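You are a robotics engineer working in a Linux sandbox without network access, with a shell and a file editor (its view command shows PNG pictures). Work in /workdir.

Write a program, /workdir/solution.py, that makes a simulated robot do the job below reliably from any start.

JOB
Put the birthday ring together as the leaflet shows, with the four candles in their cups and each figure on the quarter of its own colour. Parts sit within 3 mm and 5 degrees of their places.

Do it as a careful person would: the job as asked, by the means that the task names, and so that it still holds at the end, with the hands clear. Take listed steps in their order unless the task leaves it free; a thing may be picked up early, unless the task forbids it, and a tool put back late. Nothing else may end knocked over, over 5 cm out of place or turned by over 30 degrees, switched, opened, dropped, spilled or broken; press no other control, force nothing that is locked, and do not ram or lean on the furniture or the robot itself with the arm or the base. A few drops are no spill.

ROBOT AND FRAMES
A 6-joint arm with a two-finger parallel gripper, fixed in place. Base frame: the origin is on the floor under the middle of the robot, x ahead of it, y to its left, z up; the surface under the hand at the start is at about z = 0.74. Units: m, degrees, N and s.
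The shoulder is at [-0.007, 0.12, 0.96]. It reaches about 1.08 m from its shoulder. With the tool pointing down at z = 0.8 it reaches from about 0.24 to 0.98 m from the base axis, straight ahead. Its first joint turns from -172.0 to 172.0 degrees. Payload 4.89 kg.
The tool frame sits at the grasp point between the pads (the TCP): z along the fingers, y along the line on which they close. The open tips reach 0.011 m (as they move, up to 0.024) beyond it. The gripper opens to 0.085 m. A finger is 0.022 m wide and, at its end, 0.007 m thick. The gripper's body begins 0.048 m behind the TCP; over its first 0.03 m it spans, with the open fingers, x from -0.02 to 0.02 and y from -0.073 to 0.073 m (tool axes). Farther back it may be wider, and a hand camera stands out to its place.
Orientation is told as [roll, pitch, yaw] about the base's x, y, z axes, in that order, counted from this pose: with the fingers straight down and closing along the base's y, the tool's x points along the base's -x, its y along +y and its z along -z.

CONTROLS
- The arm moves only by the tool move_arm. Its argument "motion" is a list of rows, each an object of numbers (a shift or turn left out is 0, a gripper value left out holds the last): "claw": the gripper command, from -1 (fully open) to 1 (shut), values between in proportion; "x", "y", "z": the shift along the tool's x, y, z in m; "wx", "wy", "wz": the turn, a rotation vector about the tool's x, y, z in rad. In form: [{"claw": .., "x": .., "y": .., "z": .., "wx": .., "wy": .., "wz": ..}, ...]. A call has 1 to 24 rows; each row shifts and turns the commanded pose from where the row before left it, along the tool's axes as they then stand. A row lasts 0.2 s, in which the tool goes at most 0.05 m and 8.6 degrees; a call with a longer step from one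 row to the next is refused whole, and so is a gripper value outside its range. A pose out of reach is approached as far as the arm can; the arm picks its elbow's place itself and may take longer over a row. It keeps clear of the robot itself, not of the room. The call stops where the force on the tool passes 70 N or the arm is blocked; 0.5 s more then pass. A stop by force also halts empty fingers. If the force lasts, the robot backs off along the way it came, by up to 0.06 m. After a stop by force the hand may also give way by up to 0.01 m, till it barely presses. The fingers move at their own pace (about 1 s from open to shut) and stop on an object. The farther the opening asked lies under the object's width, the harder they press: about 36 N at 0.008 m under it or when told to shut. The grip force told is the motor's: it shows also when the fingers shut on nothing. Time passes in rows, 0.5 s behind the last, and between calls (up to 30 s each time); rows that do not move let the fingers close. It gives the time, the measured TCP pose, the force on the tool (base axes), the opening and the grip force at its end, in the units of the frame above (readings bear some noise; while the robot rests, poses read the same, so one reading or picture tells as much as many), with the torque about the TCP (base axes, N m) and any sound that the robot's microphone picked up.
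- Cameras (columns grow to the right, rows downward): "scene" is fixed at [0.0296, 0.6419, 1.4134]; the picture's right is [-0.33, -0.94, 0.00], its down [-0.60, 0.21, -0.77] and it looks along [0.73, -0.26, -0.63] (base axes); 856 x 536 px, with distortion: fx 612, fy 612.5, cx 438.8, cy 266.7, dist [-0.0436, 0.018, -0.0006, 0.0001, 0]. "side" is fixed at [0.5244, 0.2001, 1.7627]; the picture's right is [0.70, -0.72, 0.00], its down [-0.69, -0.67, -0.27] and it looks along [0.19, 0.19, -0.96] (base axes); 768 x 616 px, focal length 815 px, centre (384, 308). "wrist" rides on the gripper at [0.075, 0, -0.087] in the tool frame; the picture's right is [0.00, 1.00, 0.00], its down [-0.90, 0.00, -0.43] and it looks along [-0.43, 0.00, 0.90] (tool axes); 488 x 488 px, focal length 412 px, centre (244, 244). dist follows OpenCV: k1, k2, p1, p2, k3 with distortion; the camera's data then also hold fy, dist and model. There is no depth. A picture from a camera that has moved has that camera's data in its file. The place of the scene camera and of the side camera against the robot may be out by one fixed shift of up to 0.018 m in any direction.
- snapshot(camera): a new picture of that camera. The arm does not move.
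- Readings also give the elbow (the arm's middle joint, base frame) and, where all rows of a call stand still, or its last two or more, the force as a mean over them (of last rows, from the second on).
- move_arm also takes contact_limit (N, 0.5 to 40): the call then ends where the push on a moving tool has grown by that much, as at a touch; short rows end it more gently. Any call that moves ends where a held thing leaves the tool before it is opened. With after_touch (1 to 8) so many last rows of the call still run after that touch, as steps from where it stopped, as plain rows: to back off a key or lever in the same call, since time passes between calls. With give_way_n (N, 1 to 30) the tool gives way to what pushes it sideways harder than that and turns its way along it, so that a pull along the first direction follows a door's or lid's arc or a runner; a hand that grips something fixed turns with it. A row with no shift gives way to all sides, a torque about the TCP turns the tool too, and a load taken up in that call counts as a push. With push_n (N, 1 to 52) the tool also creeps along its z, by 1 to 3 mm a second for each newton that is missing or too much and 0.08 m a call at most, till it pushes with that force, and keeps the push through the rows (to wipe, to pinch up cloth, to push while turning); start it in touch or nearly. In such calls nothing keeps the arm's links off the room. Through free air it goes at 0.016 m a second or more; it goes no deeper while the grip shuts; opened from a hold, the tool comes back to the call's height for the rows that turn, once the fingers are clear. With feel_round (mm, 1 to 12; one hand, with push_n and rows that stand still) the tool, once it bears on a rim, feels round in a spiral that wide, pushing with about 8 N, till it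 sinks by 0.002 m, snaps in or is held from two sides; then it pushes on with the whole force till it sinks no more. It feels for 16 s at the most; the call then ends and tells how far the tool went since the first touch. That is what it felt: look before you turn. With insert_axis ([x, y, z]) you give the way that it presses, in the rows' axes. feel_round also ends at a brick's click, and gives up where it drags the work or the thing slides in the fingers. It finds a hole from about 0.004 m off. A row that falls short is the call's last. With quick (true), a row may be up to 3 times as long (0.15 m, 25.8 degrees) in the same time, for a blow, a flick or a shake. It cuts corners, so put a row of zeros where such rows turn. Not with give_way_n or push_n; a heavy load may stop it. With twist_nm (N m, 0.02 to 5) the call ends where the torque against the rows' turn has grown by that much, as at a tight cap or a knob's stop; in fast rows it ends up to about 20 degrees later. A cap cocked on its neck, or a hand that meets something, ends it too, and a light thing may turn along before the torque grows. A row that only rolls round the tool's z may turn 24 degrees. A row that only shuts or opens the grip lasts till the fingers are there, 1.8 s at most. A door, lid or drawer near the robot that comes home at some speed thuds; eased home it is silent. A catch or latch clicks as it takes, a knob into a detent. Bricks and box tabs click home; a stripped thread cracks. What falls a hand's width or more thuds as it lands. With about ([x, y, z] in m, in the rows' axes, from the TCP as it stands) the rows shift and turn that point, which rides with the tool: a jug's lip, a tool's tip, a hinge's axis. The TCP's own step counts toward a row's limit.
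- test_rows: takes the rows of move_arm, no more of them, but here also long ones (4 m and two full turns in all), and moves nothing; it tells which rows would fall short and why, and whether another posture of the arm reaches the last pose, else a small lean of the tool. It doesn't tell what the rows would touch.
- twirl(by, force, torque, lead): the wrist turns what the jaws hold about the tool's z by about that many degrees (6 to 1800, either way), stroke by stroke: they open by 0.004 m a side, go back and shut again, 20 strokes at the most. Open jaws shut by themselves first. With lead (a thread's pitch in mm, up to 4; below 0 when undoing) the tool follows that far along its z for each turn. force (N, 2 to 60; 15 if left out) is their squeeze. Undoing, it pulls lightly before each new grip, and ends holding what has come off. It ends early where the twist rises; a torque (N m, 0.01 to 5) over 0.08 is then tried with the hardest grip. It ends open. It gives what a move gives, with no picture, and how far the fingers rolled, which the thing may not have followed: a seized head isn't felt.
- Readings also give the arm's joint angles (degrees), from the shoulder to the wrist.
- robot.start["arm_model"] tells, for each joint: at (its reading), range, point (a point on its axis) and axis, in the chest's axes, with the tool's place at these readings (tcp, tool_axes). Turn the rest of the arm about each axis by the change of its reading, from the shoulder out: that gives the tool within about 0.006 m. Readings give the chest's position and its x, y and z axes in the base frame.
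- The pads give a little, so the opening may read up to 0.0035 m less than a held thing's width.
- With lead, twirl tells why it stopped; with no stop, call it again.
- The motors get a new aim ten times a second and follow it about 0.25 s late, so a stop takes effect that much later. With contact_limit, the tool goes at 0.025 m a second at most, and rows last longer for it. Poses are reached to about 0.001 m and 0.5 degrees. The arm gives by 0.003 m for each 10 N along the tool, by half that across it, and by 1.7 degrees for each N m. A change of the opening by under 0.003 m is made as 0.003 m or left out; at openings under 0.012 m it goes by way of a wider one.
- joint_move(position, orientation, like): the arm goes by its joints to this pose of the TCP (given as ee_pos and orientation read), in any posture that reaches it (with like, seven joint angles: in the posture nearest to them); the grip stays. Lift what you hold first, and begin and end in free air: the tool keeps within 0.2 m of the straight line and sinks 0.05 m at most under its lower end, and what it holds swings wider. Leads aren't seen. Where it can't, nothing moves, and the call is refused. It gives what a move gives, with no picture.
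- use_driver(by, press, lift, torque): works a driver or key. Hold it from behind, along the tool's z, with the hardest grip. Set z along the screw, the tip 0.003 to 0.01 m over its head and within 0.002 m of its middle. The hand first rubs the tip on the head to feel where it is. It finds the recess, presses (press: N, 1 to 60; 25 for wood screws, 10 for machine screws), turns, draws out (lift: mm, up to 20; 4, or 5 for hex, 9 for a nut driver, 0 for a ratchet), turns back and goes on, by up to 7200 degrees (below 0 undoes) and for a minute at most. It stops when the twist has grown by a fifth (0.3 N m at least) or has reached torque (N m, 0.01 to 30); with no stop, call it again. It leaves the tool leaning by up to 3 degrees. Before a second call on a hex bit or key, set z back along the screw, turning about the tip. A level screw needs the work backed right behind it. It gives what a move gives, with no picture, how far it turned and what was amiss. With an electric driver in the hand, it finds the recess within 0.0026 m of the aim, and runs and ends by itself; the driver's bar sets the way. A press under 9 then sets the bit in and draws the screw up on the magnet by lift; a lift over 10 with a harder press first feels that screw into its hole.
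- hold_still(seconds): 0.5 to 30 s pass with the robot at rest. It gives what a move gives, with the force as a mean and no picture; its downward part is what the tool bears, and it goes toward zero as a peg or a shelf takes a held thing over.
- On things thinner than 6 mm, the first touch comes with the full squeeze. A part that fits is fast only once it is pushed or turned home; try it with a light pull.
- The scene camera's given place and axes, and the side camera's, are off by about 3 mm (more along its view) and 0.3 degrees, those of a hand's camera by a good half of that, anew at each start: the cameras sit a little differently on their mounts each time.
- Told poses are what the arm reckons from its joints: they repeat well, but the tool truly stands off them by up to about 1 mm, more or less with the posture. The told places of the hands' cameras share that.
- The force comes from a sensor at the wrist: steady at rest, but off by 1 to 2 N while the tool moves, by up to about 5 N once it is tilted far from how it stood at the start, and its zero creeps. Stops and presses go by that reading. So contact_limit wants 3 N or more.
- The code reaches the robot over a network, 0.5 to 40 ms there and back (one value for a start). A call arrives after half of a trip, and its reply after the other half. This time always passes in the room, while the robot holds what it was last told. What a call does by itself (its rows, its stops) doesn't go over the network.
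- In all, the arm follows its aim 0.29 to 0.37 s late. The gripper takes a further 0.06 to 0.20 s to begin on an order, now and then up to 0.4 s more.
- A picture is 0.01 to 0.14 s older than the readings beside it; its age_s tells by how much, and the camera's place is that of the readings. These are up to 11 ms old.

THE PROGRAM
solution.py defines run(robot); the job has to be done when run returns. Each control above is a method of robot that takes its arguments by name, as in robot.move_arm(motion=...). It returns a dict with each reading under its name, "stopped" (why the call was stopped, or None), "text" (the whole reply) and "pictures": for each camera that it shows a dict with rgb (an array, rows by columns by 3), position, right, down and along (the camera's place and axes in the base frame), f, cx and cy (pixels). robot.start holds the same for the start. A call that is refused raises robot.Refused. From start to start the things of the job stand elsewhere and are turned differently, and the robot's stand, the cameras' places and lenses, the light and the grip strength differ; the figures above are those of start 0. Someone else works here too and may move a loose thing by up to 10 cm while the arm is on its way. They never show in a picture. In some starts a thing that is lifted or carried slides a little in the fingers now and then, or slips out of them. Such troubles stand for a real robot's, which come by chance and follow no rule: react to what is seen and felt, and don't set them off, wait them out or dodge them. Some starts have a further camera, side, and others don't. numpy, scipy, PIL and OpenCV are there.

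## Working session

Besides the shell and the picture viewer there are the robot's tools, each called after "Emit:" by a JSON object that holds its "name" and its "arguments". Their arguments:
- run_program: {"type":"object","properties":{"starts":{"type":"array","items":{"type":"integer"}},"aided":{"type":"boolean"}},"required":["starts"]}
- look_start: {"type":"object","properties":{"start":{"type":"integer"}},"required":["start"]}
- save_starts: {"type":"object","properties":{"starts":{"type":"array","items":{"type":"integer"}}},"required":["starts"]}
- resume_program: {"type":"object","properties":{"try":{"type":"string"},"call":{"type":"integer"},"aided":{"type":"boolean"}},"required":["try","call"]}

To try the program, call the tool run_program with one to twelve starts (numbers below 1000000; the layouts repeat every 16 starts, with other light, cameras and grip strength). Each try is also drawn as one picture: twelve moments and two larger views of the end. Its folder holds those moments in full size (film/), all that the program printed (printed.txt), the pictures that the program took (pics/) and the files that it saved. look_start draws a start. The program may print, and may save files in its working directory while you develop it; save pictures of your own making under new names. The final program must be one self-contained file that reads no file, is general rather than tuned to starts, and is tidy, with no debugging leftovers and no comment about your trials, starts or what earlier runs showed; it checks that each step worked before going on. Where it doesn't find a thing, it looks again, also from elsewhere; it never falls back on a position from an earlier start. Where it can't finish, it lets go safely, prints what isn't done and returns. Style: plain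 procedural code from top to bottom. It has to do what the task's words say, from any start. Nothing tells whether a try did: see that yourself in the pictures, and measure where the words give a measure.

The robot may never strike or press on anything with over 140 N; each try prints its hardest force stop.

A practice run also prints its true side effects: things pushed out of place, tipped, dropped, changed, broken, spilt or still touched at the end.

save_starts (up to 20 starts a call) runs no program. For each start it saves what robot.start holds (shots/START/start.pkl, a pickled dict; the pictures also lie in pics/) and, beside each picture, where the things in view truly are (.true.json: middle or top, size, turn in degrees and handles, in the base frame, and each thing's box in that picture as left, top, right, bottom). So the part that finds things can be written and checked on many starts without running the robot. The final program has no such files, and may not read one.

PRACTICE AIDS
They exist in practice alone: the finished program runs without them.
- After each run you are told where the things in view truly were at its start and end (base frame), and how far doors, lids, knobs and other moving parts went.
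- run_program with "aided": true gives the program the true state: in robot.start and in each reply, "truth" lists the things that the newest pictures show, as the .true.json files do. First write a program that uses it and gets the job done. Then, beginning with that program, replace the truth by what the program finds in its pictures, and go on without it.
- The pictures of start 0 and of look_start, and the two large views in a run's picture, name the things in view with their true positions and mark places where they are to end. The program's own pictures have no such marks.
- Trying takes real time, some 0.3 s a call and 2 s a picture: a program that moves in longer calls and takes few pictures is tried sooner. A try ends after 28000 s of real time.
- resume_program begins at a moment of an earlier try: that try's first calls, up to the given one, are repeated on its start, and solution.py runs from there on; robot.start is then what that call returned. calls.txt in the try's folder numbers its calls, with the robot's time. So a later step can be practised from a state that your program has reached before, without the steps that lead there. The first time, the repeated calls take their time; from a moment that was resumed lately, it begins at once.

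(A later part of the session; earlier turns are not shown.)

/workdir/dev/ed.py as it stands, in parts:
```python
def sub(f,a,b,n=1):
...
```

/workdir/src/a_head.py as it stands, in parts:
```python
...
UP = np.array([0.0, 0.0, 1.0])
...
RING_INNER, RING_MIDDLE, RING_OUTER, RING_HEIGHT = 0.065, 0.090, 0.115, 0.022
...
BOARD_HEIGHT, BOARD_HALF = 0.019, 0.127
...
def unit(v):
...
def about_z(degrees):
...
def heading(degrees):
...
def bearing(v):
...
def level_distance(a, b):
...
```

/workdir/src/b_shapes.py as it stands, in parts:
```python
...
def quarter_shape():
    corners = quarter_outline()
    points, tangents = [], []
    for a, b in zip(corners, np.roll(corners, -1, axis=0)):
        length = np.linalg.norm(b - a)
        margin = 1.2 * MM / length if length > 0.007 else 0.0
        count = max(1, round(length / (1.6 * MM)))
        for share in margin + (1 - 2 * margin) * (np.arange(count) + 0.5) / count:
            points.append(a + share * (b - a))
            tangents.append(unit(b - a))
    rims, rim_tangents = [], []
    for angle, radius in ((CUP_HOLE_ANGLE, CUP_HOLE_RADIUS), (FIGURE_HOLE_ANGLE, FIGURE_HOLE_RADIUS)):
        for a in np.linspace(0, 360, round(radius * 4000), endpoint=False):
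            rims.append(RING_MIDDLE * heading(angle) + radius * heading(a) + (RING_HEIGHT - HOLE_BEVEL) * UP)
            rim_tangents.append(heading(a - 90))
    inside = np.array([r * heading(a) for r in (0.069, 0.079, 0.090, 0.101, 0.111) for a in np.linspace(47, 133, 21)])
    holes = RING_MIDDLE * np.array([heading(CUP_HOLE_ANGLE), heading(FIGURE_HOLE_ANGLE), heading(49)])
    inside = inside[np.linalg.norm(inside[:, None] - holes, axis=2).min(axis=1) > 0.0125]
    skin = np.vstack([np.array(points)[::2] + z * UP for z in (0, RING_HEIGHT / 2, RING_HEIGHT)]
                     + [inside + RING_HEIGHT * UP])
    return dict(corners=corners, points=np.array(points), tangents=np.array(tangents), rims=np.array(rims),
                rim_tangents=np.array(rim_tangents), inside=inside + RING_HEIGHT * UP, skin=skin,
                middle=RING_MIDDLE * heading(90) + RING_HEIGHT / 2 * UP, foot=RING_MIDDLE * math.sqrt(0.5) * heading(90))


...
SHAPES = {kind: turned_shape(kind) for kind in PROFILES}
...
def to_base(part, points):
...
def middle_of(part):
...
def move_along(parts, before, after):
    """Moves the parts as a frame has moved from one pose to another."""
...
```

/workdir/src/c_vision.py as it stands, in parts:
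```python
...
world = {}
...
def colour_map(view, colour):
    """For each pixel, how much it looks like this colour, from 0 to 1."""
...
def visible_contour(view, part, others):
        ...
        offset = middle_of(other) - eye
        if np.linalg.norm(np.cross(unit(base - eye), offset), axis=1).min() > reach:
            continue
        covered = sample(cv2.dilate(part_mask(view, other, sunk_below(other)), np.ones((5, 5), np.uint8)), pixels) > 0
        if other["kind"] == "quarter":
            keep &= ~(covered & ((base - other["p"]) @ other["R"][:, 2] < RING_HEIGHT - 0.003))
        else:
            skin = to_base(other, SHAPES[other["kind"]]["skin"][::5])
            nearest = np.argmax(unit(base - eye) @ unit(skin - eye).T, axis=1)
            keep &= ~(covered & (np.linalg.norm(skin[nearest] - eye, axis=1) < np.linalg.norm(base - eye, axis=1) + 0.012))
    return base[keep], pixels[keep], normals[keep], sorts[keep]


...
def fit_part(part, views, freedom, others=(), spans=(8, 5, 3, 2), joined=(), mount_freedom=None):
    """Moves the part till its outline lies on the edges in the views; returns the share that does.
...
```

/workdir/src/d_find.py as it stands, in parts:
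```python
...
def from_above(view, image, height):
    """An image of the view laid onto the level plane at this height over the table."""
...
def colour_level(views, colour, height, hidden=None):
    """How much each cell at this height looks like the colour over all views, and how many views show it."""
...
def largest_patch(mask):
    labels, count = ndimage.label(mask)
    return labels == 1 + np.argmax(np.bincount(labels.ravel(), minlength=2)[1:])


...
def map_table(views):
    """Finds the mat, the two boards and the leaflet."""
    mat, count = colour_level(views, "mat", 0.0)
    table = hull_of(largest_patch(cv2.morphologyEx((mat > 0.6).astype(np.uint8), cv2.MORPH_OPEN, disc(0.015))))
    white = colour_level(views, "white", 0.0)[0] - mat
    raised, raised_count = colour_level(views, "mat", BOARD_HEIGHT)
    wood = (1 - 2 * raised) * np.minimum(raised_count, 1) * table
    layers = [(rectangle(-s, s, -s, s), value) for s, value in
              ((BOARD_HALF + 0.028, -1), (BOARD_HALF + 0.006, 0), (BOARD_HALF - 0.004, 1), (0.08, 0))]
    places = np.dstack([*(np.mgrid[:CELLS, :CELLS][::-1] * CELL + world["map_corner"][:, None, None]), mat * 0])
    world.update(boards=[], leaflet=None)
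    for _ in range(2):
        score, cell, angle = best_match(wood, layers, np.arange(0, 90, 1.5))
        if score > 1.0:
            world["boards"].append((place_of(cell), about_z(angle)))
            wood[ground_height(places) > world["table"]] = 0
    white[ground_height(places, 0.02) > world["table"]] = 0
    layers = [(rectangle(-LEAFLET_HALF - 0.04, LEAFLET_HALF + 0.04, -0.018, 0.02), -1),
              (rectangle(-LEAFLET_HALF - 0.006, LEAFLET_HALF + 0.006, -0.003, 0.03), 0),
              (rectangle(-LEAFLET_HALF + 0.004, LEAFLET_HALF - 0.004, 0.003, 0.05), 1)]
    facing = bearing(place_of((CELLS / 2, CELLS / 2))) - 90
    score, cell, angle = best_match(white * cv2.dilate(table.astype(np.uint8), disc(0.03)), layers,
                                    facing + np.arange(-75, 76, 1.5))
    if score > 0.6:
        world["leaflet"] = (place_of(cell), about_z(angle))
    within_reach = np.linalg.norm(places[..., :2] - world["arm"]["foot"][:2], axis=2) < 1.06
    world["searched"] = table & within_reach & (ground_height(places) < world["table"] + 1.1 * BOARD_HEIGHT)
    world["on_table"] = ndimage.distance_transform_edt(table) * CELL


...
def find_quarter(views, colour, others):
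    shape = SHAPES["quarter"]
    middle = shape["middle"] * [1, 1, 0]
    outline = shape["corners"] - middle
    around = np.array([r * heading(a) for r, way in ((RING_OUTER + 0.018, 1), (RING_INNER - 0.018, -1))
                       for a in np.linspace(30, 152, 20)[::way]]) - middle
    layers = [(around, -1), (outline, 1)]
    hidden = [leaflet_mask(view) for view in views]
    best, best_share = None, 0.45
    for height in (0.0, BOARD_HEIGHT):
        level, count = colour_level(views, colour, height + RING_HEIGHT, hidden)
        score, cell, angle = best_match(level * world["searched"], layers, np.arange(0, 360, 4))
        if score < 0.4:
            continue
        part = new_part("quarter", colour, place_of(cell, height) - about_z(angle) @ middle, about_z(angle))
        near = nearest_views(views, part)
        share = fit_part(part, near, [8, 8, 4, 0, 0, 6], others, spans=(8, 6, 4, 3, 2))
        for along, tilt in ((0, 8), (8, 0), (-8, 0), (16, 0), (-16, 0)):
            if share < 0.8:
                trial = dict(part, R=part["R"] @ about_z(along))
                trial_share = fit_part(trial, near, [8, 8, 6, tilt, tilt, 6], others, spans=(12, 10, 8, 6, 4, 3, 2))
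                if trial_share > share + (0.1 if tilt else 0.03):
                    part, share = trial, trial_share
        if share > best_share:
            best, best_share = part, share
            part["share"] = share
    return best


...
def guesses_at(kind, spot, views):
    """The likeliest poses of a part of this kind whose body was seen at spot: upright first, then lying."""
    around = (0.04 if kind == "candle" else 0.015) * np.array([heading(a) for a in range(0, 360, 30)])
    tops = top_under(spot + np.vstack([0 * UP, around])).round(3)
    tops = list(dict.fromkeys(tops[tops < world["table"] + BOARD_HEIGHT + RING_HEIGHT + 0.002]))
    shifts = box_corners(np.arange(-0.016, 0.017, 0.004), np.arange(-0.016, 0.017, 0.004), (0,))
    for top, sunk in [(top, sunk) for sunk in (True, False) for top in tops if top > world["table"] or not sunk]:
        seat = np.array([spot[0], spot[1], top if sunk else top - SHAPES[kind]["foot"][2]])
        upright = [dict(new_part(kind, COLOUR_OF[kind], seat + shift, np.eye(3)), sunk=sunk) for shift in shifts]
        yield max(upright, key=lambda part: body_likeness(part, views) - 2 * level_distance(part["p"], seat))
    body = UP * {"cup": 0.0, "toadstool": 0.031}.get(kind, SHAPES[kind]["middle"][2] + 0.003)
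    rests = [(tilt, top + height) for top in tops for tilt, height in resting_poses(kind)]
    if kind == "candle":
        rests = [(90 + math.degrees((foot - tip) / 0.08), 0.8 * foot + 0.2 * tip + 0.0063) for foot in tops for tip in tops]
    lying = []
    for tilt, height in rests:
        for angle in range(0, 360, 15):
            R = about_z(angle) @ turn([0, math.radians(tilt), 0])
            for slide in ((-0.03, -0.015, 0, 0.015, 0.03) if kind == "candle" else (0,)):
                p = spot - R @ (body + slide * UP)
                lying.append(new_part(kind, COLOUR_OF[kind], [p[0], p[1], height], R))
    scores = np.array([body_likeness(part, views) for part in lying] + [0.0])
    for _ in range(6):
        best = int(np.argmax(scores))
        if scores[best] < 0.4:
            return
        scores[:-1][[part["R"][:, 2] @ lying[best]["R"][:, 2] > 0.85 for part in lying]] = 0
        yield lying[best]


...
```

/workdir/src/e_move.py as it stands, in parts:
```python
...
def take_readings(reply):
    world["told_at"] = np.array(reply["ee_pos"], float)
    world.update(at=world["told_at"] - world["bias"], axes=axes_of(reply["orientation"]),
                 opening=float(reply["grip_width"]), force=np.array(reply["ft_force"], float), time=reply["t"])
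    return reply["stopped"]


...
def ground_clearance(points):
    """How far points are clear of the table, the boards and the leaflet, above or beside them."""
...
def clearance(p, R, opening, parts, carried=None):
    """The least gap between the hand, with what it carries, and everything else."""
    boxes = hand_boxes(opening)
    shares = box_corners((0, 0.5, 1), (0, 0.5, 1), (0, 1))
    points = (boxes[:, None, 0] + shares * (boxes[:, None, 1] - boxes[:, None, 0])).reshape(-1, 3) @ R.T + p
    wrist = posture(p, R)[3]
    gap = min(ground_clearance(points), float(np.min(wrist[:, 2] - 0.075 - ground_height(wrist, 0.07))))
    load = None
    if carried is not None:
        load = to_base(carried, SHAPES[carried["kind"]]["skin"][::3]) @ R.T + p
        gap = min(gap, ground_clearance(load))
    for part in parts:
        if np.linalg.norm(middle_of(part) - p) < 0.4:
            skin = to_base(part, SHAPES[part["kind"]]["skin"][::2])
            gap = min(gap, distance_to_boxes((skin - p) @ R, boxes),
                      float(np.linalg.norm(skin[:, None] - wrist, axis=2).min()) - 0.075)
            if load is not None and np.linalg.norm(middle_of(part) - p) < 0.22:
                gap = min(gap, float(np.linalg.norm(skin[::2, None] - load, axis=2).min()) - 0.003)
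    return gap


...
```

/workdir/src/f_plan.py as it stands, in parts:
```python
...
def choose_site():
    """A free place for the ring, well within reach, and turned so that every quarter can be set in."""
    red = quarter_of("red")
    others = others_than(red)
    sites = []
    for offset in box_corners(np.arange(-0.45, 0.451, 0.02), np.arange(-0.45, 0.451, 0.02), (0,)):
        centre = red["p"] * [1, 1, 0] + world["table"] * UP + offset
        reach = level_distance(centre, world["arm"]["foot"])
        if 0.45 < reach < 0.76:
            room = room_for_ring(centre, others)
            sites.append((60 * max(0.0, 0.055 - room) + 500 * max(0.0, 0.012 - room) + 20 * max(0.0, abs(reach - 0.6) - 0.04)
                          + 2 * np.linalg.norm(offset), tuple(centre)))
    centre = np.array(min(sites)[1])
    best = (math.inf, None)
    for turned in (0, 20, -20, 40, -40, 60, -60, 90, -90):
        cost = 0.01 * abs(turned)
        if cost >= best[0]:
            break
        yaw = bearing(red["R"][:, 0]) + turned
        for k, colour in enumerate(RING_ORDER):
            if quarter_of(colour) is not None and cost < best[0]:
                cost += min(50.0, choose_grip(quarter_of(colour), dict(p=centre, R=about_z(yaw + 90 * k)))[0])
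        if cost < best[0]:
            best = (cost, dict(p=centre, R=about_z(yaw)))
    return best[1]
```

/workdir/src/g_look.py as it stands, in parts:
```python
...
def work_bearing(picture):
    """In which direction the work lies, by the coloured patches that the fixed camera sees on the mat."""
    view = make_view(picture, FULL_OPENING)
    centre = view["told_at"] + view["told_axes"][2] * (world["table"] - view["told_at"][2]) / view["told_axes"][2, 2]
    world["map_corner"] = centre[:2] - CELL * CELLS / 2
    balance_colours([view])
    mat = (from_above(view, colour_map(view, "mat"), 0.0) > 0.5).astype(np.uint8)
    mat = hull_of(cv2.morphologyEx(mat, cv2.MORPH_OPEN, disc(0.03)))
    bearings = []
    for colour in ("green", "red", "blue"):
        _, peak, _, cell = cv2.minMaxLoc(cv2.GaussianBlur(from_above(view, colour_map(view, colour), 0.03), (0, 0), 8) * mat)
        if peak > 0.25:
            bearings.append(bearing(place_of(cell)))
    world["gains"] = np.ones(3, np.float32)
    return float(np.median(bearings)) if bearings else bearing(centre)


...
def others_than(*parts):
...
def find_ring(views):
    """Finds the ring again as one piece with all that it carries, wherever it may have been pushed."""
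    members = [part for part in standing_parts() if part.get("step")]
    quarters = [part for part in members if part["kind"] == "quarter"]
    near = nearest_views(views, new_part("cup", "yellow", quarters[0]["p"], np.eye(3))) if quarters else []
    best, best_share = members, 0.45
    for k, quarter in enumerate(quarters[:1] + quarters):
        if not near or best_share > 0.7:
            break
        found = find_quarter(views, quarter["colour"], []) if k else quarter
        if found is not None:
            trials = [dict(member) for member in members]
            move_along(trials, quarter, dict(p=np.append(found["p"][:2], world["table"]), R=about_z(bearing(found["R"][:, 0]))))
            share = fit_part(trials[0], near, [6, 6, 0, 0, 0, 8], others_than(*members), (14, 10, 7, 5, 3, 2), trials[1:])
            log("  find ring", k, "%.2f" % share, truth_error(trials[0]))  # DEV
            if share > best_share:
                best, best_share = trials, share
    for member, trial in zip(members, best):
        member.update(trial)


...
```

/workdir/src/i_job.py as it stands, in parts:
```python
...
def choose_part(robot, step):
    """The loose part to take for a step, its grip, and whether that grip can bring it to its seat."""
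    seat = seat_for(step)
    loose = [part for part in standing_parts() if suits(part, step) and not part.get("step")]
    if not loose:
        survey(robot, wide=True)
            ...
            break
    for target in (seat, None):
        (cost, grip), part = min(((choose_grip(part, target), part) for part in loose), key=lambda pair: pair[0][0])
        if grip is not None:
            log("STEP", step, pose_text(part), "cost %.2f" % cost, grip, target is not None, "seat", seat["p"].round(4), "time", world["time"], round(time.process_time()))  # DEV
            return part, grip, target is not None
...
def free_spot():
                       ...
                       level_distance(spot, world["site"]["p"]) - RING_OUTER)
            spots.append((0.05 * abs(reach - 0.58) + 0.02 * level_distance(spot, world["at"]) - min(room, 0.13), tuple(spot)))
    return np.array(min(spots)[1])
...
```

```bash
cd /workdir && cat > /tmp/e.py <<'EOF'
exec(open('/workdir/dev/ed.py').read())
import inspect
sub('b_shapes.py','''rim_tangents=np.array(rim_tangents), inside=inside + RING_HEIGHT * UP, skin=skin,
                middle=RING_MIDDLE * heading(90) + RING_HEIGHT / 2 * UP, foot=RING_MIDDLE * math.sqrt(0.5) * heading(90))''',
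'''rim_tangents=np.array(rim_tangents), skin=skin, foot=RING_MIDDLE * math.sqrt(0.5) * heading(90),
                middle=RING_MIDDLE * heading(90) + RING_HEIGHT / 2 * UP)''')
sub('c_vision.py','''            nearest = np.argmax(unit(base - eye) @ unit(skin - eye).T, axis=1)
            keep &= ~(covered & (np.linalg.norm(skin[nearest] - eye, axis=1) < np.linalg.norm(base - eye, axis=1) + 0.012))''',
'''            nearest = skin[np.argmax(unit(base - eye) @ unit(skin - eye).T, axis=1)]
            in_front = np.linalg.norm(nearest - eye, axis=1) < np.linalg.norm(base - eye, axis=1) + 0.012
            keep &= ~(covered & in_front)''')
sub('d_find.py','''0.2 * tip + 0.0063) for foot in tops for tip in tops]''','''0.2 * tip + 0.0063)
                 for foot in tops for tip in tops]''')
sub('d_find.py','labels, count = ndimage.label(mask)','labels = ndimage.label(mask)[0]')
sub('d_find.py','mat, count = colour_level(views, "mat", 0.0)','mat = colour_level(views, "mat", 0.0)[0]')
sub('d_find.py','''    raised, raised_count = colour_level(views, "mat", BOARD_HEIGHT)
    wood = (1 - 2 * raised) * np.minimum(raised_count, 1) * table''','''    higher_mat, count = colour_level(views, "mat", BOARD_HEIGHT)
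    wood = (1 - 2 * higher_mat) * np.minimum(count, 1) * table''')
sub('d_find.py','level, count = colour_level(views, colour, height + RING_HEIGHT, hidden)','level = colour_level(views, colour, height + RING_HEIGHT, hidden)[0]')
sub('e_move.py','''    load = None
    if carried is not None:
        load = to_base(carried, SHAPES[carried["kind"]]["skin"][::3]) @ R.T + p
        gap = min(gap, ground_clearance(load))''','''    cargo = None
    if carried is not None:
        cargo = to_base(carried, SHAPES[carried["kind"]]["skin"][::3]) @ R.T + p
        gap = min(gap, ground_clearance(cargo))''')
sub('e_move.py','''            if load is not None and np.linalg.norm(middle_of(part) - p) < 0.22:
                gap = min(gap, float(np.linalg.norm(skin[::2, None] - load, axis=2).min()) - 0.003)''','''            if cargo is not None and np.linalg.norm(middle_of(part) - p) < 0.22:
                gap = min(gap, float(np.linalg.norm(skin[::2, None] - cargo, axis=2).min()) - 0.003)''')
sub('e_move.py','''                 opening=float(reply["grip_width"]), force=np.array(reply["ft_force"], float), time=reply["t"])
''','''                 opening=float(reply["grip_width"]), time=reply["t"])
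    world["force"] = np.array(reply["ft_force"], float)  # DEV
''')
sub('f_plan.py','''            sites.append((60 * max(0.0, 0.055 - room) + 500 * max(0.0, 0.012 - room) + 20 * max(0.0, abs(reach - 0.6) - 0.04)
                          + 2 * np.linalg.norm(offset), tuple(centre)))''','''            cramped = 60 * max(0.0, 0.055 - room) + 500 * max(0.0, 0.012 - room)
            sites.append((cramped + 20 * max(0.0, abs(reach - 0.6) - 0.04) + 2 * np.linalg.norm(offset), tuple(centre)))''')
sub('g_look.py','''        _, peak, _, cell = cv2.minMaxLoc(cv2.GaussianBlur(from_above(view, colour_map(view, colour), 0.03), (0, 0), 8) * mat)''',
'''        patches = cv2.GaussianBlur(from_above(view, colour_map(view, colour), 0.03), (0, 0), 8)
        _, peak, _, cell = cv2.minMaxLoc(patches * mat)''')
sub('g_look.py','''            move_along(trials, quarter, dict(p=np.append(found["p"][:2], world["table"]), R=about_z(bearing(found["R"][:, 0]))))
            share = fit_part(trials[0], near, [6, 6, 0, 0, 0, 8], others_than(*members), (14, 10, 7, 5, 3, 2), trials[1:])''',
'''            level = dict(p=np.append(found["p"][:2], world["table"]), R=about_z(bearing(found["R"][:, 0])))
            move_along(trials, quarter, level)
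            share = fit_part(trials[0], near, [6, 6, 0, 0, 0, 8], others_than(*members), (14, 10, 7, 5, 3, 2),
                             joined=trials[1:])''')
sub('i_job.py','''            spots.append((0.05 * abs(reach - 0.58) + 0.02 * level_distance(spot, world["at"]) - min(room, 0.13), tuple(spot)))''',
'''            cost = 0.05 * abs(reach - 0.58) + 0.02 * level_distance(spot, world["at"]) - min(room, 0.13)
            spots.append((cost, tuple(spot)))''')
sub('i_job.py','''(cost, grip), part = min(''','''(_, grip), part = min(''')
sub('i_job.py','''"cost %.2f" % cost, grip''','''grip''')
EOF
cat dev/ed.py; cd src && python3 /tmp/e.py; cd .. && ./build.sh final && python3 dev/lint.py
```

```text
def sub(f,a,b,n=1):
    f='/workdir/src/'+f
    s=open(f).read(); assert s.count(a)>=1,(f,a); open(f,'w').write(s.replace(a,b) if n==0 else s.replace(a,b,n))
def between(f,a,b,new):
    f='/workdir/src/'+f
    s=open(f).read(); i=s.index(a); j=s.index(b,i) if b else len(s); open(f,'w').write(s[:i]+new+s[j:])
1956 solution.py
unused globals ['run']
long lines []
['circles', 'corners', 'foot', 'hoops', 'lines', 'middle', 'points', 'profile', 'rim_tangents', 'rims', 'skin', 'tangents']
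```

Emit:
{"name": "run_program", "arguments": {"starts": [304,305,306,307,308,309,310,311,312,313,314,315], "aided": false}}

```text
start 304: the program ran to its end; ended at 753 s after 424 calls; force stops 0; side effects: none; picture: runs/021_start304/film.png
truly, at the start (base frame, m): ring quarter middle [0.822, 0.441, 0.751], turned -49.0 degrees; candle cup middle [0.567, 0.478, 0.758], turned -45.0 degrees; birthday candle middle [0.801, 0.234, 0.794], turned -46.0 degrees; wooden toadstool middle [0.858, 0.181, 0.773], turned -46.0 degrees; ring quarter middle [0.538, 0.63, 0.77], turned -45.0 degrees; candle cup middle [0.612, 0.523, 0.758], turned -45.0 degrees; birthday candle middle [0.847, 0.279, 0.794], turned -46.0 degrees; wooden beehive middle [0.448, 0.603, 0.771], turned -45.0 degrees; ring quarter middle [0.987, 0.236, 0.77], turned -46.0 degrees; candle cup middle [0.658, 0.569, 0.758], turned -45.0 degrees; birthday candle middle [0.893, 0.323, 0.794], turned -46.0 degrees; wooden spruce middle [0.781, 0.127, 0.777], turned -31.0 degrees; ring quarter middle [0.601, 0.693, 0.77], turned -45.0 degrees; candle cup middle [0.703, 0.614, 0.758], turned -45.0 degrees; birthday candle middle [0.938, 0.368, 0.794], turned -46.0 degrees; wooden egg middle [0.508, 0.543, 0.772], turned -45.0 degrees
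truly, at the end (base frame, m): ring quarter middle [0.672, 0.352, 0.751], turned -49.0 degrees; candle cup middle [0.639, 0.213, 0.761], turned 18.0 degrees; birthday candle middle [0.696, 0.326, 0.801], turned -42.0 degrees; wooden toadstool middle [0.652, 0.379, 0.776], turned -177.0 degrees; ring quarter middle [0.557, 0.36, 0.751], turned 41.0 degrees; candle cup middle [0.524, 0.27, 0.761], turned -72.0 degrees; birthday candle middle [0.582, 0.384, 0.801], turned -132.0 degrees; wooden beehive middle [0.53, 0.34, 0.774], turned -131.0 degrees; ring quarter middle [0.549, 0.246, 0.751], turned 131.0 degrees; candle cup middle [0.582, 0.384, 0.761], turned -162.0 degrees; birthday candle middle [0.524, 0.269, 0.801], turned -43.0 degrees; wooden spruce middle [0.57, 0.218, 0.785], turned 15.0 degrees; ring quarter middle [0.664, 0.237, 0.751], turned -139.0 degrees; candle cup middle [0.696, 0.327, 0.761], turned -71.0 degrees; birthday candle middle [0.639, 0.212, 0.801], turned 47.0 degrees; wooden egg middle [0.691, 0.258, 0.776], turned 64.0 degrees
The ring is finished.

start 305: the program ran to its end; ended at 722 s after 401 calls; force stops 0; side effects: none; picture: runs/021_start305/film.png
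truly, at the start (base frame, m): ring quarter middle [0.8, 0.466, 0.751], turned -60.0 degrees; candle cup middle [0.567, 0.477, 0.758], turned -44.0 degrees; birthday candle middle [0.816, 0.219, 0.794], turned -44.0 degrees; wooden toadstool middle [0.875, 0.168, 0.773], turned -44.0 degrees; ring quarter middle [0.536, 0.628, 0.77], turned -44.0 degrees; candle cup middle [0.612, 0.523, 0.758], turned -44.0 degrees; birthday candle middle [0.86, 0.265, 0.794], turned -44.0 degrees; wooden beehive middle [0.446, 0.601, 0.771], turned -44.0 degrees; ring quarter middle [1.001, 0.228, 0.77], turned -44.0 degrees; candle cup middle [0.657, 0.569, 0.758], turned -44.0 degrees; birthday candle middle [0.904, 0.312, 0.794], turned -44.0 degrees; wooden spruce middle [0.94, 0.106, 0.782], turned -44.0 degrees; ring quarter middle [0.599, 0.693, 0.77], turned -44.0 degrees; candle cup middle [0.701, 0.614, 0.758], turned -44.0 degrees; birthday candle middle [0.948, 0.358, 0.794], turned -44.0 degrees; wooden egg middle [0.507, 0.542, 0.772], turned -44.0 degrees
truly, at the end (base frame, m): ring quarter middle [0.69, 0.337, 0.751], turned -60.0 degrees; candle cup middle [0.633, 0.208, 0.761], turned 7.0 degrees; birthday candle middle [0.711, 0.309, 0.801], turned -50.0 degrees; wooden toadstool middle [0.675, 0.368, 0.776], turned 175.0 degrees; ring quarter middle [0.579, 0.366, 0.751], turned 30.0 degrees; candle cup middle [0.53, 0.284, 0.761], turned -82.0 degrees; birthday candle middle [0.608, 0.386, 0.801], turned -141.0 degrees; wooden beehive middle [0.548, 0.352, 0.774], turned -141.0 degrees; ring quarter middle [0.55, 0.256, 0.751], turned 121.0 degrees; candle cup middle [0.608, 0.386, 0.761], turned -172.0 degrees; birthday candle middle [0.53, 0.284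, 0.801], turned -52.0 degrees; wooden spruce middle [0.566, 0.225, 0.785], turned 8.0 degrees; ring quarter middle [0.662, 0.227, 0.751], turned -150.0 degrees; candle cup middle [0.71, 0.309, 0.761], turned -80.0 degrees; birthday candle middle [0.633, 0.208, 0.801], turned 39.0 degrees; wooden egg middle [0.693, 0.242, 0.776], turned 54.0 degrees
The ring is finished.

start 306: the program ran to its end; ended at 798 s after 425 calls; force stops 0; side effects: none; picture: runs/021_start306/film.png
truly, at the start (base frame, m): ring quarter middle [0.609, 0.463, 0.751], turned -67.0 degrees; candle cup middle [0.39, 0.443, 0.758], turned -45.0 degrees; birthday candle middle [0.639, 0.187, 0.794], turned -45.0 degrees; wooden toadstool middle [0.697, 0.134, 0.773], turned -45.0 degrees; ring quarter middle [0.361, 0.594, 0.77], turned -45.0 degrees; candle cup middle [0.435, 0.488, 0.758], turned -45.0 degrees; birthday candle middle [0.685, 0.232, 0.794], turned -45.0 degrees; wooden beehive middle [0.271, 0.568, 0.771], turned -45.0 degrees; ring quarter middle [0.825, 0.19, 0.77], turned -45.0 degrees; candle cup middle [0.481, 0.533, 0.758], turned -45.0 degrees; birthday candle middle [0.73, 0.277, 0.794], turned -45.0 degrees; wooden spruce middle [0.571, 0.133, 0.777], turned -89.0 degrees; ring quarter middle [0.424, 0.658, 0.77], turned -45.0 degrees; candle cup middle [0.526, 0.579, 0.758], turned -45.0 degrees; birthday candle middle [0.776, 0.322, 0.794], turned -45.0 degrees; wooden egg middle [0.331, 0.508, 0.772], turned -45.0 degrees
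truly, at the end (base frame, m): ring quarter middle [0.64, 0.413, 0.751], turned -67.0 degrees; candle cup middle [0.568, 0.291, 0.761], turned 5.0 degrees; birthday candle middle [0.656, 0.382, 0.801], turned 120.0 degrees; wooden toadstool middle [0.629, 0.445, 0.776], turned 165.0 degrees; ring quarter middle [0.533, 0.455, 0.751], turned 24.0 degrees; candle cup middle [0.475, 0.378, 0.761], turned -89.0 degrees; birthday candle middle [0.564, 0.471, 0.801], turned -149.0 degrees; wooden beehive middle [0.501, 0.443, 0.774], turned -149.0 degrees; ring quarter middle [0.492, 0.348, 0.751], turned 114.0 degrees; candle cup middle [0.564, 0.471, 0.761], turned -179.0 degrees; birthday candle middle [0.475, 0.377, 0.801], turned -58.0 degrees; wooden spruce middle [0.503, 0.315, 0.785], turned -56.0 degrees; ring quarter middle [0.598, 0.306, 0.751], turned -157.0 degrees; candle cup middle [0.657, 0.382, 0.761], turned 104.0 degrees; birthday candle middle [0.568, 0.291, 0.801], turned 31.0 degrees; wooden egg middle [0.631, 0.318, 0.776], turned 33.0 degrees
Trouble: the yellow quarter did not go home.
The ring is finished.

start 307: the program ran to its end; ended at 742 s after 407 calls; force stops 0; side effects: none; picture: runs/021_start307/film.png
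truly, at the start (base frame, m): ring quarter middle [0.705, 0.516, 0.751], turned -52.0 degrees; candle cup middle [0.452, 0.513, 0.758], turned -47.0 degrees; birthday candle middle [0.703, 0.262, 0.794], turned -45.0 degrees; wooden toadstool middle [0.761, 0.21, 0.773], turned -45.0 degrees; ring quarter middle [0.427, 0.666, 0.77], turned -47.0 degrees; candle cup middle [0.499, 0.557, 0.758], turned -47.0 degrees; birthday candle middle [0.748, 0.308, 0.794], turned -45.0 degrees; wooden beehive middle [0.336, 0.642, 0.771], turned -47.0 degrees; ring quarter middle [0.889, 0.268, 0.77], turned -45.0 degrees; candle cup middle [0.545, 0.601, 0.758], turned -47.0 degrees; birthday candle middle [0.793, 0.353, 0.794], turned -45.0 degrees; wooden spruce middle [0.826, 0.147, 0.782], turned -45.0 degrees; ring quarter middle [0.492, 0.728, 0.77], turned -47.0 degrees; candle cup middle [0.592, 0.645, 0.758], turned -47.0 degrees; birthday candle middle [0.838, 0.399, 0.794], turned -45.0 degrees; wooden egg middle [0.394, 0.58, 0.772], turned -47.0 degrees
truly, at the end (base frame, m): ring quarter middle [0.576, 0.385, 0.751], turned -51.0 degrees; candle cup middle [0.538, 0.249, 0.761], turned 16.0 degrees; birthday candle middle [0.487, 0.422, 0.801], turned -133.0 degrees; wooden toadstool middle [0.556, 0.414, 0.776], turned -179.0 degrees; ring quarter middle [0.461, 0.398, 0.751], turned 38.0 degrees; candle cup middle [0.425, 0.31, 0.761], turned -75.0 degrees; birthday candle middle [0.538, 0.249, 0.801], turned 47.0 degrees; wooden beehive middle [0.433, 0.379, 0.774], turned -135.0 degrees; ring quarter middle [0.449, 0.285, 0.751], turned 129.0 degrees; candle cup middle [0.487, 0.422, 0.761], turned -165.0 degrees; birthday candle middle [0.425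, 0.309, 0.801], turned -58.0 degrees; wooden spruce middle [0.468, 0.256, 0.785], turned 2.0 degrees; ring quarter middle [0.563, 0.272, 0.751], turned -141.0 degrees; candle cup middle [0.599, 0.36, 0.761], turned -76.0 degrees; birthday candle middle [0.599, 0.361, 0.801], turned -58.0 degrees; wooden egg middle [0.592, 0.292, 0.776], turned 45.0 degrees
The ring is finished.

start 308: the program ran to its end; ended at 742 s after 416 calls; force stops 0; side effects: none; picture: runs/021_start308/film.png
truly, at the start (base frame, m): ring quarter middle [0.7, 0.46, 0.751], turned -76.0 degrees; candle cup middle [0.457, 0.44, 0.758], turned -44.0 degrees; birthday candle middle [0.725, 0.178, 0.794], turned -45.0 degrees; wooden toadstool middle [0.659, 0.006, 0.755], turned -50.0 degrees; ring quarter middle [0.426, 0.591, 0.77], turned -44.0 degrees; candle cup middle [0.502, 0.485, 0.758], turned -44.0 degrees; birthday candle middle [0.771, 0.224, 0.794], turned -45.0 degrees; wooden beehive middle [0.336, 0.563, 0.771], turned -44.0 degrees; ring quarter middle [0.911, 0.183, 0.77], turned -45.0 degrees; candle cup middle [0.546, 0.531, 0.758], turned -44.0 degrees; birthday candle middle [0.816, 0.269, 0.794], turned -45.0 degrees; wooden spruce middle [0.847, 0.063, 0.782], turned -45.0 degrees; ring quarter middle [0.489, 0.655, 0.77], turned -44.0 degrees; candle cup middle [0.591, 0.577, 0.758], turned -44.0 degrees; birthday candle middle [0.861, 0.314, 0.794], turned -45.0 degrees; wooden egg middle [0.397, 0.504, 0.772], turned -44.0 degrees
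truly, at the end (base frame, m): ring quarter middle [0.63, 0.291, 0.751], turned -77.0 degrees; candle cup middle [0.537, 0.184, 0.761], turned -9.0 degrees; birthday candle middle [0.567, 0.362, 0.801], turned -160.0 degrees; wooden toadstool middle [0.625, 0.325, 0.776], turned 115.0 degrees; ring quarter middle [0.533, 0.351, 0.751], turned 13.0 degrees; candle cup middle [0.463, 0.287, 0.761], turned -99.0 degrees; birthday candle middle [0.641, 0.258, 0.801], turned 111.0 degrees; wooden beehive middle [0.499, 0.346, 0.774], turned -159.0 degrees; ring quarter middle [0.473, 0.254, 0.751], turned 103.0 degrees; candle cup middle [0.567, 0.362, 0.761], turned 171.0 degrees; birthday candle middle [0.463, 0.287, 0.801], turned -71.0 degrees; wooden spruce middle [0.478, 0.22, 0.785], turned -10.0 degrees; ring quarter middle [0.57, 0.194, 0.751], turned -167.0 degrees; candle cup middle [0.64, 0.258, 0.761], turned 81.0 degrees; birthday candle middle [0.537, 0.184, 0.801], turned 20.0 degrees; wooden egg middle [0.605, 0.2, 0.776], turned 37.0 degrees
The ring is finished.

start 309: the program ran to its end; ended at 887 s after 489 calls; force stops 0; side effects: none; picture: runs/021_start309/film.png
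truly, at the start (base frame, m): ring quarter middle [0.795, 0.523, 0.751], turned -37.0 degrees; candle cup middle [0.567, 0.478, 0.758], turned -45.0 degrees; birthday candle middle [0.806, 0.231, 0.794], turned -47.0 degrees; wooden toadstool middle [0.862, 0.177, 0.773], turned -47.0 degrees; ring quarter middle [0.538, 0.63, 0.77], turned -45.0 degrees; candle cup middle [0.612, 0.523, 0.758], turned -45.0 degrees; birthday candle middle [0.853, 0.275, 0.794], turned -47.0 degrees; wooden beehive middle [0.448, 0.603, 0.771], turned -45.0 degrees; ring quarter middle [0.992, 0.229, 0.77], turned -47.0 degrees; candle cup middle [0.658, 0.569, 0.758], turned -45.0 degrees; birthday candle middle [0.9, 0.319, 0.794], turned -47.0 degrees; wooden spruce middle [0.923, 0.111, 0.782], turned -47.0 degrees; ring quarter middle [0.601, 0.693, 0.77], turned -45.0 degrees; candle cup middle [0.703, 0.614, 0.758], turned -45.0 degrees; birthday candle middle [0.947, 0.362, 0.794], turned -47.0 degrees; wooden egg middle [0.508, 0.543, 0.772], turned -45.0 degrees
truly, at the end (base frame, m): ring quarter middle [0.645, 0.352, 0.751], turned -37.0 degrees; candle cup middle [0.644, 0.21, 0.761], turned 31.0 degrees; birthday candle middle [0.675, 0.334, 0.801], turned -32.0 degrees; wooden toadstool middle [0.619, 0.375, 0.776], turned -166.0 degrees; ring quarter middle [0.532, 0.336, 0.751], turned 53.0 degrees; candle cup middle [0.52, 0.241, 0.761], turned -59.0 degrees; birthday candle middle [0.55, 0.365, 0.801], turned -121.0 degrees; wooden beehive middle [0.509, 0.31, 0.774], turned -118.0 degrees; ring quarter middle [0.549, 0.222, 0.751], turned 143.0 degrees; candle cup middle [0.55, 0.365, 0.761], turned -160.0 degrees; birthday candle middle [0.52, 0.241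, 0.801], turned -30.0 degrees; wooden spruce middle [0.575, 0.2, 0.785], turned 21.0 degrees; ring quarter middle [0.662, 0.239, 0.751], turned -126.0 degrees; candle cup middle [0.675, 0.334, 0.761], turned -60.0 degrees; birthday candle middle [0.644, 0.21, 0.801], turned 58.0 degrees; wooden egg middle [0.685, 0.265, 0.776], turned 75.0 degrees
Trouble: the yellow quarter is not where it was.
Trouble: the blue quarter slipped out of the fingers.
Trouble: the blue quarter did not go home.
The ring is finished.

start 310: the program ran to its end; ended at 819 s after 446 calls; force stops 0; side effects: none; picture: runs/021_start310/film.png
truly, at the start (base frame, m): ring quarter middle [0.841, 0.426, 0.751], turned -27.0 degrees; candle cup middle [0.567, 0.478, 0.758], turned -45.0 degrees; birthday candle middle [0.823, 0.211, 0.794], turned -46.0 degrees; wooden toadstool middle [0.88, 0.158, 0.773], turned -46.0 degrees; ring quarter middle [0.538, 0.63, 0.77], turned -45.0 degrees; candle cup middle [0.612, 0.523, 0.758], turned -45.0 degrees; birthday candle middle [0.869, 0.256, 0.794], turned -46.0 degrees; wooden beehive middle [0.448, 0.603, 0.771], turned -45.0 degrees; ring quarter middle [1.009, 0.213, 0.77], turned -46.0 degrees; candle cup middle [0.658, 0.569, 0.758], turned -45.0 degrees; birthday candle middle [0.915, 0.3, 0.794], turned -46.0 degrees; wooden spruce middle [0.943, 0.093, 0.782], turned -46.0 degrees; ring quarter middle [0.601, 0.693, 0.77], turned -45.0 degrees; candle cup middle [0.703, 0.614, 0.758], turned -45.0 degrees; birthday candle middle [0.961, 0.345, 0.794], turned -46.0 degrees; wooden egg middle [0.508, 0.543, 0.772], turned -45.0 degrees
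truly, at the end (base frame, m): ring quarter middle [0.672, 0.356, 0.751], turned -28.0 degrees; candle cup middle [0.692, 0.215, 0.761], turned 40.0 degrees; birthday candle middle [0.704, 0.342, 0.801], turned 159.0 degrees; wooden toadstool middle [0.643, 0.374, 0.776], turned -156.0 degrees; ring quarter middle [0.562, 0.322, 0.751], turned 62.0 degrees; candle cup middle [0.564, 0.226, 0.761], turned -51.0 degrees; birthday candle middle [0.575, 0.354, 0.801], turned -110.0 degrees; wooden beehive middle [0.543, 0.293, 0.774], turned -110.0 degrees; ring quarter middle [0.596, 0.212, 0.751], turned 153.0 degrees; candle cup middle [0.575, 0.353, 0.761], turned -139.0 degrees; birthday candle middle [0.564, 0.225, 0.801], turned -21.0 degrees; wooden spruce middle [0.625, 0.194, 0.785], turned 38.0 degrees; ring quarter middle [0.705, 0.246, 0.751], turned -118.0 degrees; candle cup middle [0.704, 0.342, 0.761], turned 130.0 degrees; birthday candle middle [0.692, 0.215, 0.801], turned 69.0 degrees; wooden egg middle [0.724, 0.275, 0.776], turned 84.0 degrees
Trouble: the yellow quarter is not seen in the fingers.
Trouble: the yellow quarter is not seen in the fingers.
Trouble: the yellow quarter is not seen in the fingers.
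Trouble: the yellow quarter is not seen in the fingers.
The ring is finished.

start 311: the program ran to its end; ended at 738 s after 420 calls; force stops 0; side effects: none; picture: runs/021_start311/film.png
truly, at the start (base frame, m): ring quarter middle [0.815, 0.497, 0.751], turned -52.0 degrees; candle cup middle [0.532, 0.513, 0.758], turned -45.0 degrees; birthday candle middle [0.797, 0.248, 0.794], turned -43.0 degrees; wooden toadstool middle [0.857, 0.198, 0.773], turned -43.0 degrees; ring quarter middle [0.502, 0.665, 0.77], turned -45.0 degrees; candle cup middle [0.577, 0.559, 0.758], turned -45.0 degrees; birthday candle middle [0.841, 0.295, 0.794], turned -43.0 degrees; wooden beehive middle [0.412, 0.639, 0.771], turned -45.0 degrees; ring quarter middle [0.983, 0.258, 0.77], turned -43.0 degrees; candle cup middle [0.622, 0.604, 0.758], turned -45.0 degrees; birthday candle middle [0.885, 0.341, 0.794], turned -43.0 degrees; wooden spruce middle [0.922, 0.136, 0.782], turned -43.0 degrees; ring quarter middle [0.566, 0.729, 0.77], turned -45.0 degrees; candle cup middle [0.668, 0.649, 0.758], turned -45.0 degrees; birthday candle middle [0.929, 0.388, 0.794], turned -43.0 degrees; wooden egg middle [0.472, 0.578, 0.772], turned -45.0 degrees
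truly, at the end (base frame, m): ring quarter middle [0.646, 0.368, 0.751], turned -52.0 degrees; candle cup middle [0.607, 0.231, 0.761], turned 16.0 degrees; birthday candle middle [0.669, 0.342, 0.801], turned -43.0 degrees; wooden toadstool middle [0.627, 0.396, 0.776], turned -178.0 degrees; ring quarter middle [0.532, 0.381, 0.751], turned 38.0 degrees; candle cup middle [0.495, 0.293, 0.761], turned -75.0 degrees; birthday candle middle [0.557, 0.405, 0.801], turned -133.0 degrees; wooden beehive middle [0.503, 0.362, 0.774], turned -135.0 degrees; ring quarter middle [0.519, 0.268, 0.751], turned 128.0 degrees; candle cup middle [0.558, 0.405, 0.761], turned -165.0 degrees; birthday candle middle [0.495, 0.293, 0.801], turned -43.0 degrees; wooden spruce middle [0.538, 0.239, 0.785], turned 2.0 degrees; ring quarter middle [0.632, 0.254, 0.751], turned -142.0 degrees; candle cup middle [0.669, 0.342, 0.761], turned -74.0 degrees; birthday candle middle [0.606, 0.231, 0.801], turned 47.0 degrees; wooden egg middle [0.661, 0.273, 0.776], turned 61.0 degrees
The ring is finished.

start 312: the program ran to its end; ended at 751 s after 417 calls; force stops 0; side effects: none; picture: runs/021_start312/film.png
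truly, at the start (base frame, m): ring quarter middle [0.739, 0.412, 0.751], turned -42.0 degrees; candle cup middle [0.461, 0.443, 0.758], turned -45.0 degrees; birthday candle middle [0.727, 0.179, 0.794], turned -43.0 degrees; wooden toadstool middle [0.651, 0.028, 0.755], turned 86.0 degrees; ring quarter middle [0.431, 0.595, 0.77], turned -45.0 degrees; candle cup middle [0.506, 0.488, 0.758], turned -45.0 degrees; birthday candle middle [0.77, 0.226, 0.794], turned -43.0 degrees; wooden beehive middle [0.341, 0.568, 0.771], turned -45.0 degrees; ring quarter middle [0.912, 0.191, 0.77], turned -43.0 degrees; candle cup middle [0.551, 0.533, 0.758], turned -45.0 degrees; birthday candle middle [0.813, 0.273, 0.794], turned -43.0 degrees; wooden spruce middle [0.853, 0.068, 0.782], turned -43.0 degrees; ring quarter middle [0.495, 0.658, 0.77], turned -45.0 degrees; candle cup middle [0.597, 0.579, 0.758], turned -45.0 degrees; birthday candle middle [0.857, 0.32, 0.794], turned -43.0 degrees; wooden egg middle [0.401, 0.508, 0.772], turned -45.0 degrees
truly, at the end (base frame, m): ring quarter middle [0.589, 0.321, 0.751], turned -43.0 degrees; candle cup middle [0.573, 0.179, 0.761], turned 24.0 degrees; birthday candle middle [0.616, 0.3, 0.801], turned -33.0 degrees; wooden toadstool middle [0.565, 0.346, 0.776], turned -99.0 degrees; ring quarter middle [0.475, 0.316, 0.751], turned 47.0 degrees; candle cup middle [0.452, 0.223, 0.761], turned -65.0 degrees; birthday candle middle [0.496, 0.344, 0.801], turned -122.0 degrees; wooden beehive middle [0.45, 0.293, 0.774], turned -124.0 degrees; ring quarter middle [0.48, 0.202, 0.751], turned 137.0 degrees; candle cup middle [0.496, 0.344, 0.761], turned -155.0 degrees; birthday candle middle [0.452, 0.223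, 0.801], turned -33.0 degrees; wooden spruce middle [0.503, 0.176, 0.785], turned 27.0 degrees; ring quarter middle [0.594, 0.207, 0.751], turned -132.0 degrees; candle cup middle [0.616, 0.3, 0.761], turned -65.0 degrees; birthday candle middle [0.573, 0.179, 0.801], turned 56.0 degrees; wooden egg middle [0.62, 0.23, 0.776], turned 69.0 degrees
The ring is finished.

start 313: the program ran to its end; ended at 900 s after 503 calls; force stops 0; side effects: none; picture: runs/021_start313/film.png
truly, at the start (base frame, m): ring quarter middle [0.772, 0.427, 0.751], turned -56.0 degrees; candle cup middle [0.532, 0.443, 0.758], turned -45.0 degrees; birthday candle middle [0.796, 0.178, 0.794], turned -45.0 degrees; wooden toadstool middle [0.854, 0.126, 0.773], turned -45.0 degrees; ring quarter middle [0.502, 0.594, 0.77], turned -45.0 degrees; candle cup middle [0.577, 0.488, 0.758], turned -45.0 degrees; birthday candle middle [0.841, 0.223, 0.794], turned -45.0 degrees; wooden beehive middle [0.412, 0.568, 0.771], turned -45.0 degrees; ring quarter middle [0.982, 0.183, 0.77], turned -45.0 degrees; candle cup middle [0.622, 0.533, 0.758], turned -45.0 degrees; birthday candle middle [0.887, 0.269, 0.794], turned -45.0 degrees; wooden spruce middle [0.918, 0.062, 0.782], turned -45.0 degrees; ring quarter middle [0.566, 0.658, 0.77], turned -45.0 degrees; candle cup middle [0.708, 0.619, 0.753], turned -39.0 degrees; birthday candle middle [0.932, 0.314, 0.794], turned -45.0 degrees; wooden egg middle [0.472, 0.508, 0.772], turned -45.0 degrees
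truly, at the end (base frame, m): ring quarter middle [0.662, 0.295, 0.751], turned -53.0 degrees; candle cup middle [0.62, 0.158, 0.761], turned 15.0 degrees; birthday candle middle [0.51, 0.222, 0.801], turned -45.0 degrees; wooden toadstool middle [0.643, 0.324, 0.776], turned -178.0 degrees; ring quarter middle [0.549, 0.311, 0.751], turned 37.0 degrees; candle cup middle [0.511, 0.223, 0.761], turned -75.0 degrees; birthday candle middle [0.685, 0.269, 0.801], turned -46.0 degrees; wooden beehive middle [0.519, 0.292, 0.774], turned -136.0 degrees; ring quarter middle [0.533, 0.197, 0.751], turned 127.0 degrees; candle cup middle [0.574, 0.334, 0.761], turned -165.0 degrees; birthday candle middle [0.574, 0.333, 0.801], turned -135.0 degrees; wooden spruce middle [0.552, 0.168, 0.785], turned 14.0 degrees; ring quarter middle [0.646, 0.181, 0.751], turned -143.0 degrees; candle cup middle [0.685, 0.269, 0.761], turned -53.0 degrees; birthday candle middle [0.621, 0.159, 0.801], turned 44.0 degrees; wooden egg middle [0.675, 0.2, 0.776], turned 58.0 degrees
Trouble: the red quarter slipped out of the fingers.
The ring is finished.

start 314: the program ran to its end; ended at 746 s after 427 calls; force stops 0; side effects: none; picture: runs/021_start314/film.png
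truly, at the start (base frame, m): ring quarter middle [0.643, 0.531, 0.751], turned -62.0 degrees; candle cup middle [0.39, 0.513, 0.758], turned -45.0 degrees; birthday candle middle [0.641, 0.266, 0.794], turned -43.0 degrees; wooden toadstool middle [0.701, 0.215, 0.773], turned -43.0 degrees; ring quarter middle [0.361, 0.665, 0.77], turned -45.0 degrees; candle cup middle [0.436, 0.559, 0.758], turned -45.0 degrees; birthday candle middle [0.685, 0.312, 0.794], turned -43.0 degrees; wooden beehive middle [0.271, 0.639, 0.771], turned -45.0 degrees; ring quarter middle [0.827, 0.277, 0.77], turned -43.0 degrees; candle cup middle [0.481, 0.604, 0.758], turned -45.0 degrees; birthday candle middle [0.729, 0.359, 0.794], turned -43.0 degrees; wooden spruce middle [0.767, 0.154, 0.782], turned -43.0 degrees; ring quarter middle [0.425, 0.729, 0.77], turned -45.0 degrees; candle cup middle [0.526, 0.649, 0.758], turned -45.0 degrees; birthday candle middle [0.772, 0.406, 0.794], turned -43.0 degrees; wooden egg middle [0.331, 0.578, 0.772], turned -45.0 degrees
truly, at the end (base frame, m): ring quarter middle [0.623, 0.436, 0.751], turned -83.0 degrees; candle cup middle [0.52, 0.339, 0.761], turned -30.0 degrees; birthday candle middle [0.52, 0.339, 0.801], turned 3.0 degrees; wooden toadstool middle [0.621, 0.47, 0.776], turned -27.0 degrees; ring quarter middle [0.533, 0.506, 0.751], turned 7.0 degrees; candle cup middle [0.456, 0.45, 0.761], turned -106.0 degrees; birthday candle middle [0.456, 0.45, 0.801], turned -89.0 degrees; wooden beehive middle [0.499, 0.505, 0.774], turned -165.0 degrees; ring quarter middle [0.463, 0.416, 0.751], turned 97.0 degrees; candle cup middle [0.567, 0.513, 0.761], turned 150.0 degrees; birthday candle middle [0.567, 0.514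, 0.801], turned -178.0 degrees; wooden spruce middle [0.464, 0.382, 0.785], turned -29.0 degrees; ring quarter middle [0.553, 0.346, 0.751], turned -173.0 degrees; candle cup middle [0.63, 0.402, 0.761], turned 85.0 degrees; birthday candle middle [0.631, 0.402, 0.801], turned 93.0 degrees; wooden egg middle [0.588, 0.347, 0.776], turned 17.0 degrees
The ring is finished.

start 315: the program ran to its end; ended at 779 s after 426 calls; force stops 0; side effects: none; picture: runs/021_start315/film.png
truly, at the start (base frame, m): ring quarter middle [0.693, 0.532, 0.751], turned -54.0 degrees; candle cup middle [0.457, 0.512, 0.758], turned -42.0 degrees; birthday candle middle [0.721, 0.247, 0.794], turned -48.0 degrees; wooden toadstool middle [0.777, 0.193, 0.773], turned -48.0 degrees; ring quarter middle [0.419, 0.662, 0.77], turned -42.0 degrees; candle cup middle [0.5, 0.56, 0.758], turned -42.0 degrees; birthday candle middle [0.768, 0.291, 0.794], turned -48.0 degrees; wooden beehive middle [0.331, 0.631, 0.771], turned -42.0 degrees; ring quarter middle [0.907, 0.244, 0.77], turned -48.0 degrees; candle cup middle [0.542, 0.608, 0.758], turned -42.0 degrees; birthday candle middle [0.816, 0.334, 0.794], turned -48.0 degrees; wooden spruce middle [0.837, 0.126, 0.782], turned -48.0 degrees; ring quarter middle [0.479, 0.729, 0.77], turned -42.0 degrees; candle cup middle [0.632, 0.662, 0.754], turned -142.0 degrees; birthday candle middle [0.863, 0.377, 0.794], turned -48.0 degrees; wooden egg middle [0.394, 0.574, 0.772], turned -42.0 degrees
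truly, at the end (base frame, m): ring quarter middle [0.584, 0.362, 0.751], turned -53.0 degrees; candle cup middle [0.542, 0.227, 0.761], turned 19.0 degrees; birthday candle middle [0.607, 0.336, 0.801], turned -48.0 degrees; wooden toadstool middle [0.566, 0.392, 0.776], turned 176.0 degrees; ring quarter middle [0.471, 0.379, 0.751], turned 37.0 degrees; candle cup middle [0.497, 0.402, 0.761], turned -163.0 degrees; birthday candle middle [0.497, 0.402, 0.801], turned -139.0 degrees; wooden beehive middle [0.442, 0.361, 0.774], turned -134.0 degrees; ring quarter middle [0.454, 0.266, 0.751], turned 127.0 degrees; candle cup middle [0.431, 0.292, 0.761], turned -72.0 degrees; birthday candle middle [0.543, 0.227, 0.801], turned 43.0 degrees; wooden spruce middle [0.473, 0.237, 0.785], turned -3.0 degrees; ring quarter middle [0.568, 0.25, 0.751], turned -143.0 degrees; candle cup middle [0.607, 0.336, 0.761], turned -174.0 degrees; birthday candle middle [0.431, 0.292, 0.801], turned -64.0 degrees; wooden egg middle [0.598, 0.268, 0.776], turned 48.0 degrees
The ring is finished.
```

```bash
cd /workdir && cp solution.py keep/solution_021.py && cp -r src keep/src_021; ls runs/021_start309 runs/021_start309/film; cat runs/021_start309/printed.txt; head -3 runs/021_start309/calls.txt | cut -c1-300; tail -2 runs/021_start309/calls.txt | cut -c1-300
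```

```text
runs/021_start309:
calls.txt
film
film.png
pics
printed.txt
solution.py

runs/021_start309/film:
00_0s.png
01_38s.png
02_71s.png
03_121s.png
04_155s.png
05_223s.png
06_276s.png
07_380s.png
08_474s.png
09_654s.png
10_767s.png
11_887s.png
Trouble: the yellow quarter is not where it was.
Trouble: the blue quarter slipped out of the fingers.
Trouble: the blue quarter did not go home.
The ring is finished.
1 5.6 s move_arm
2 6.6 s move_arm
3 6.7 s snapshot
488 886.1 s move_arm
489 887.1 s move_arm
```

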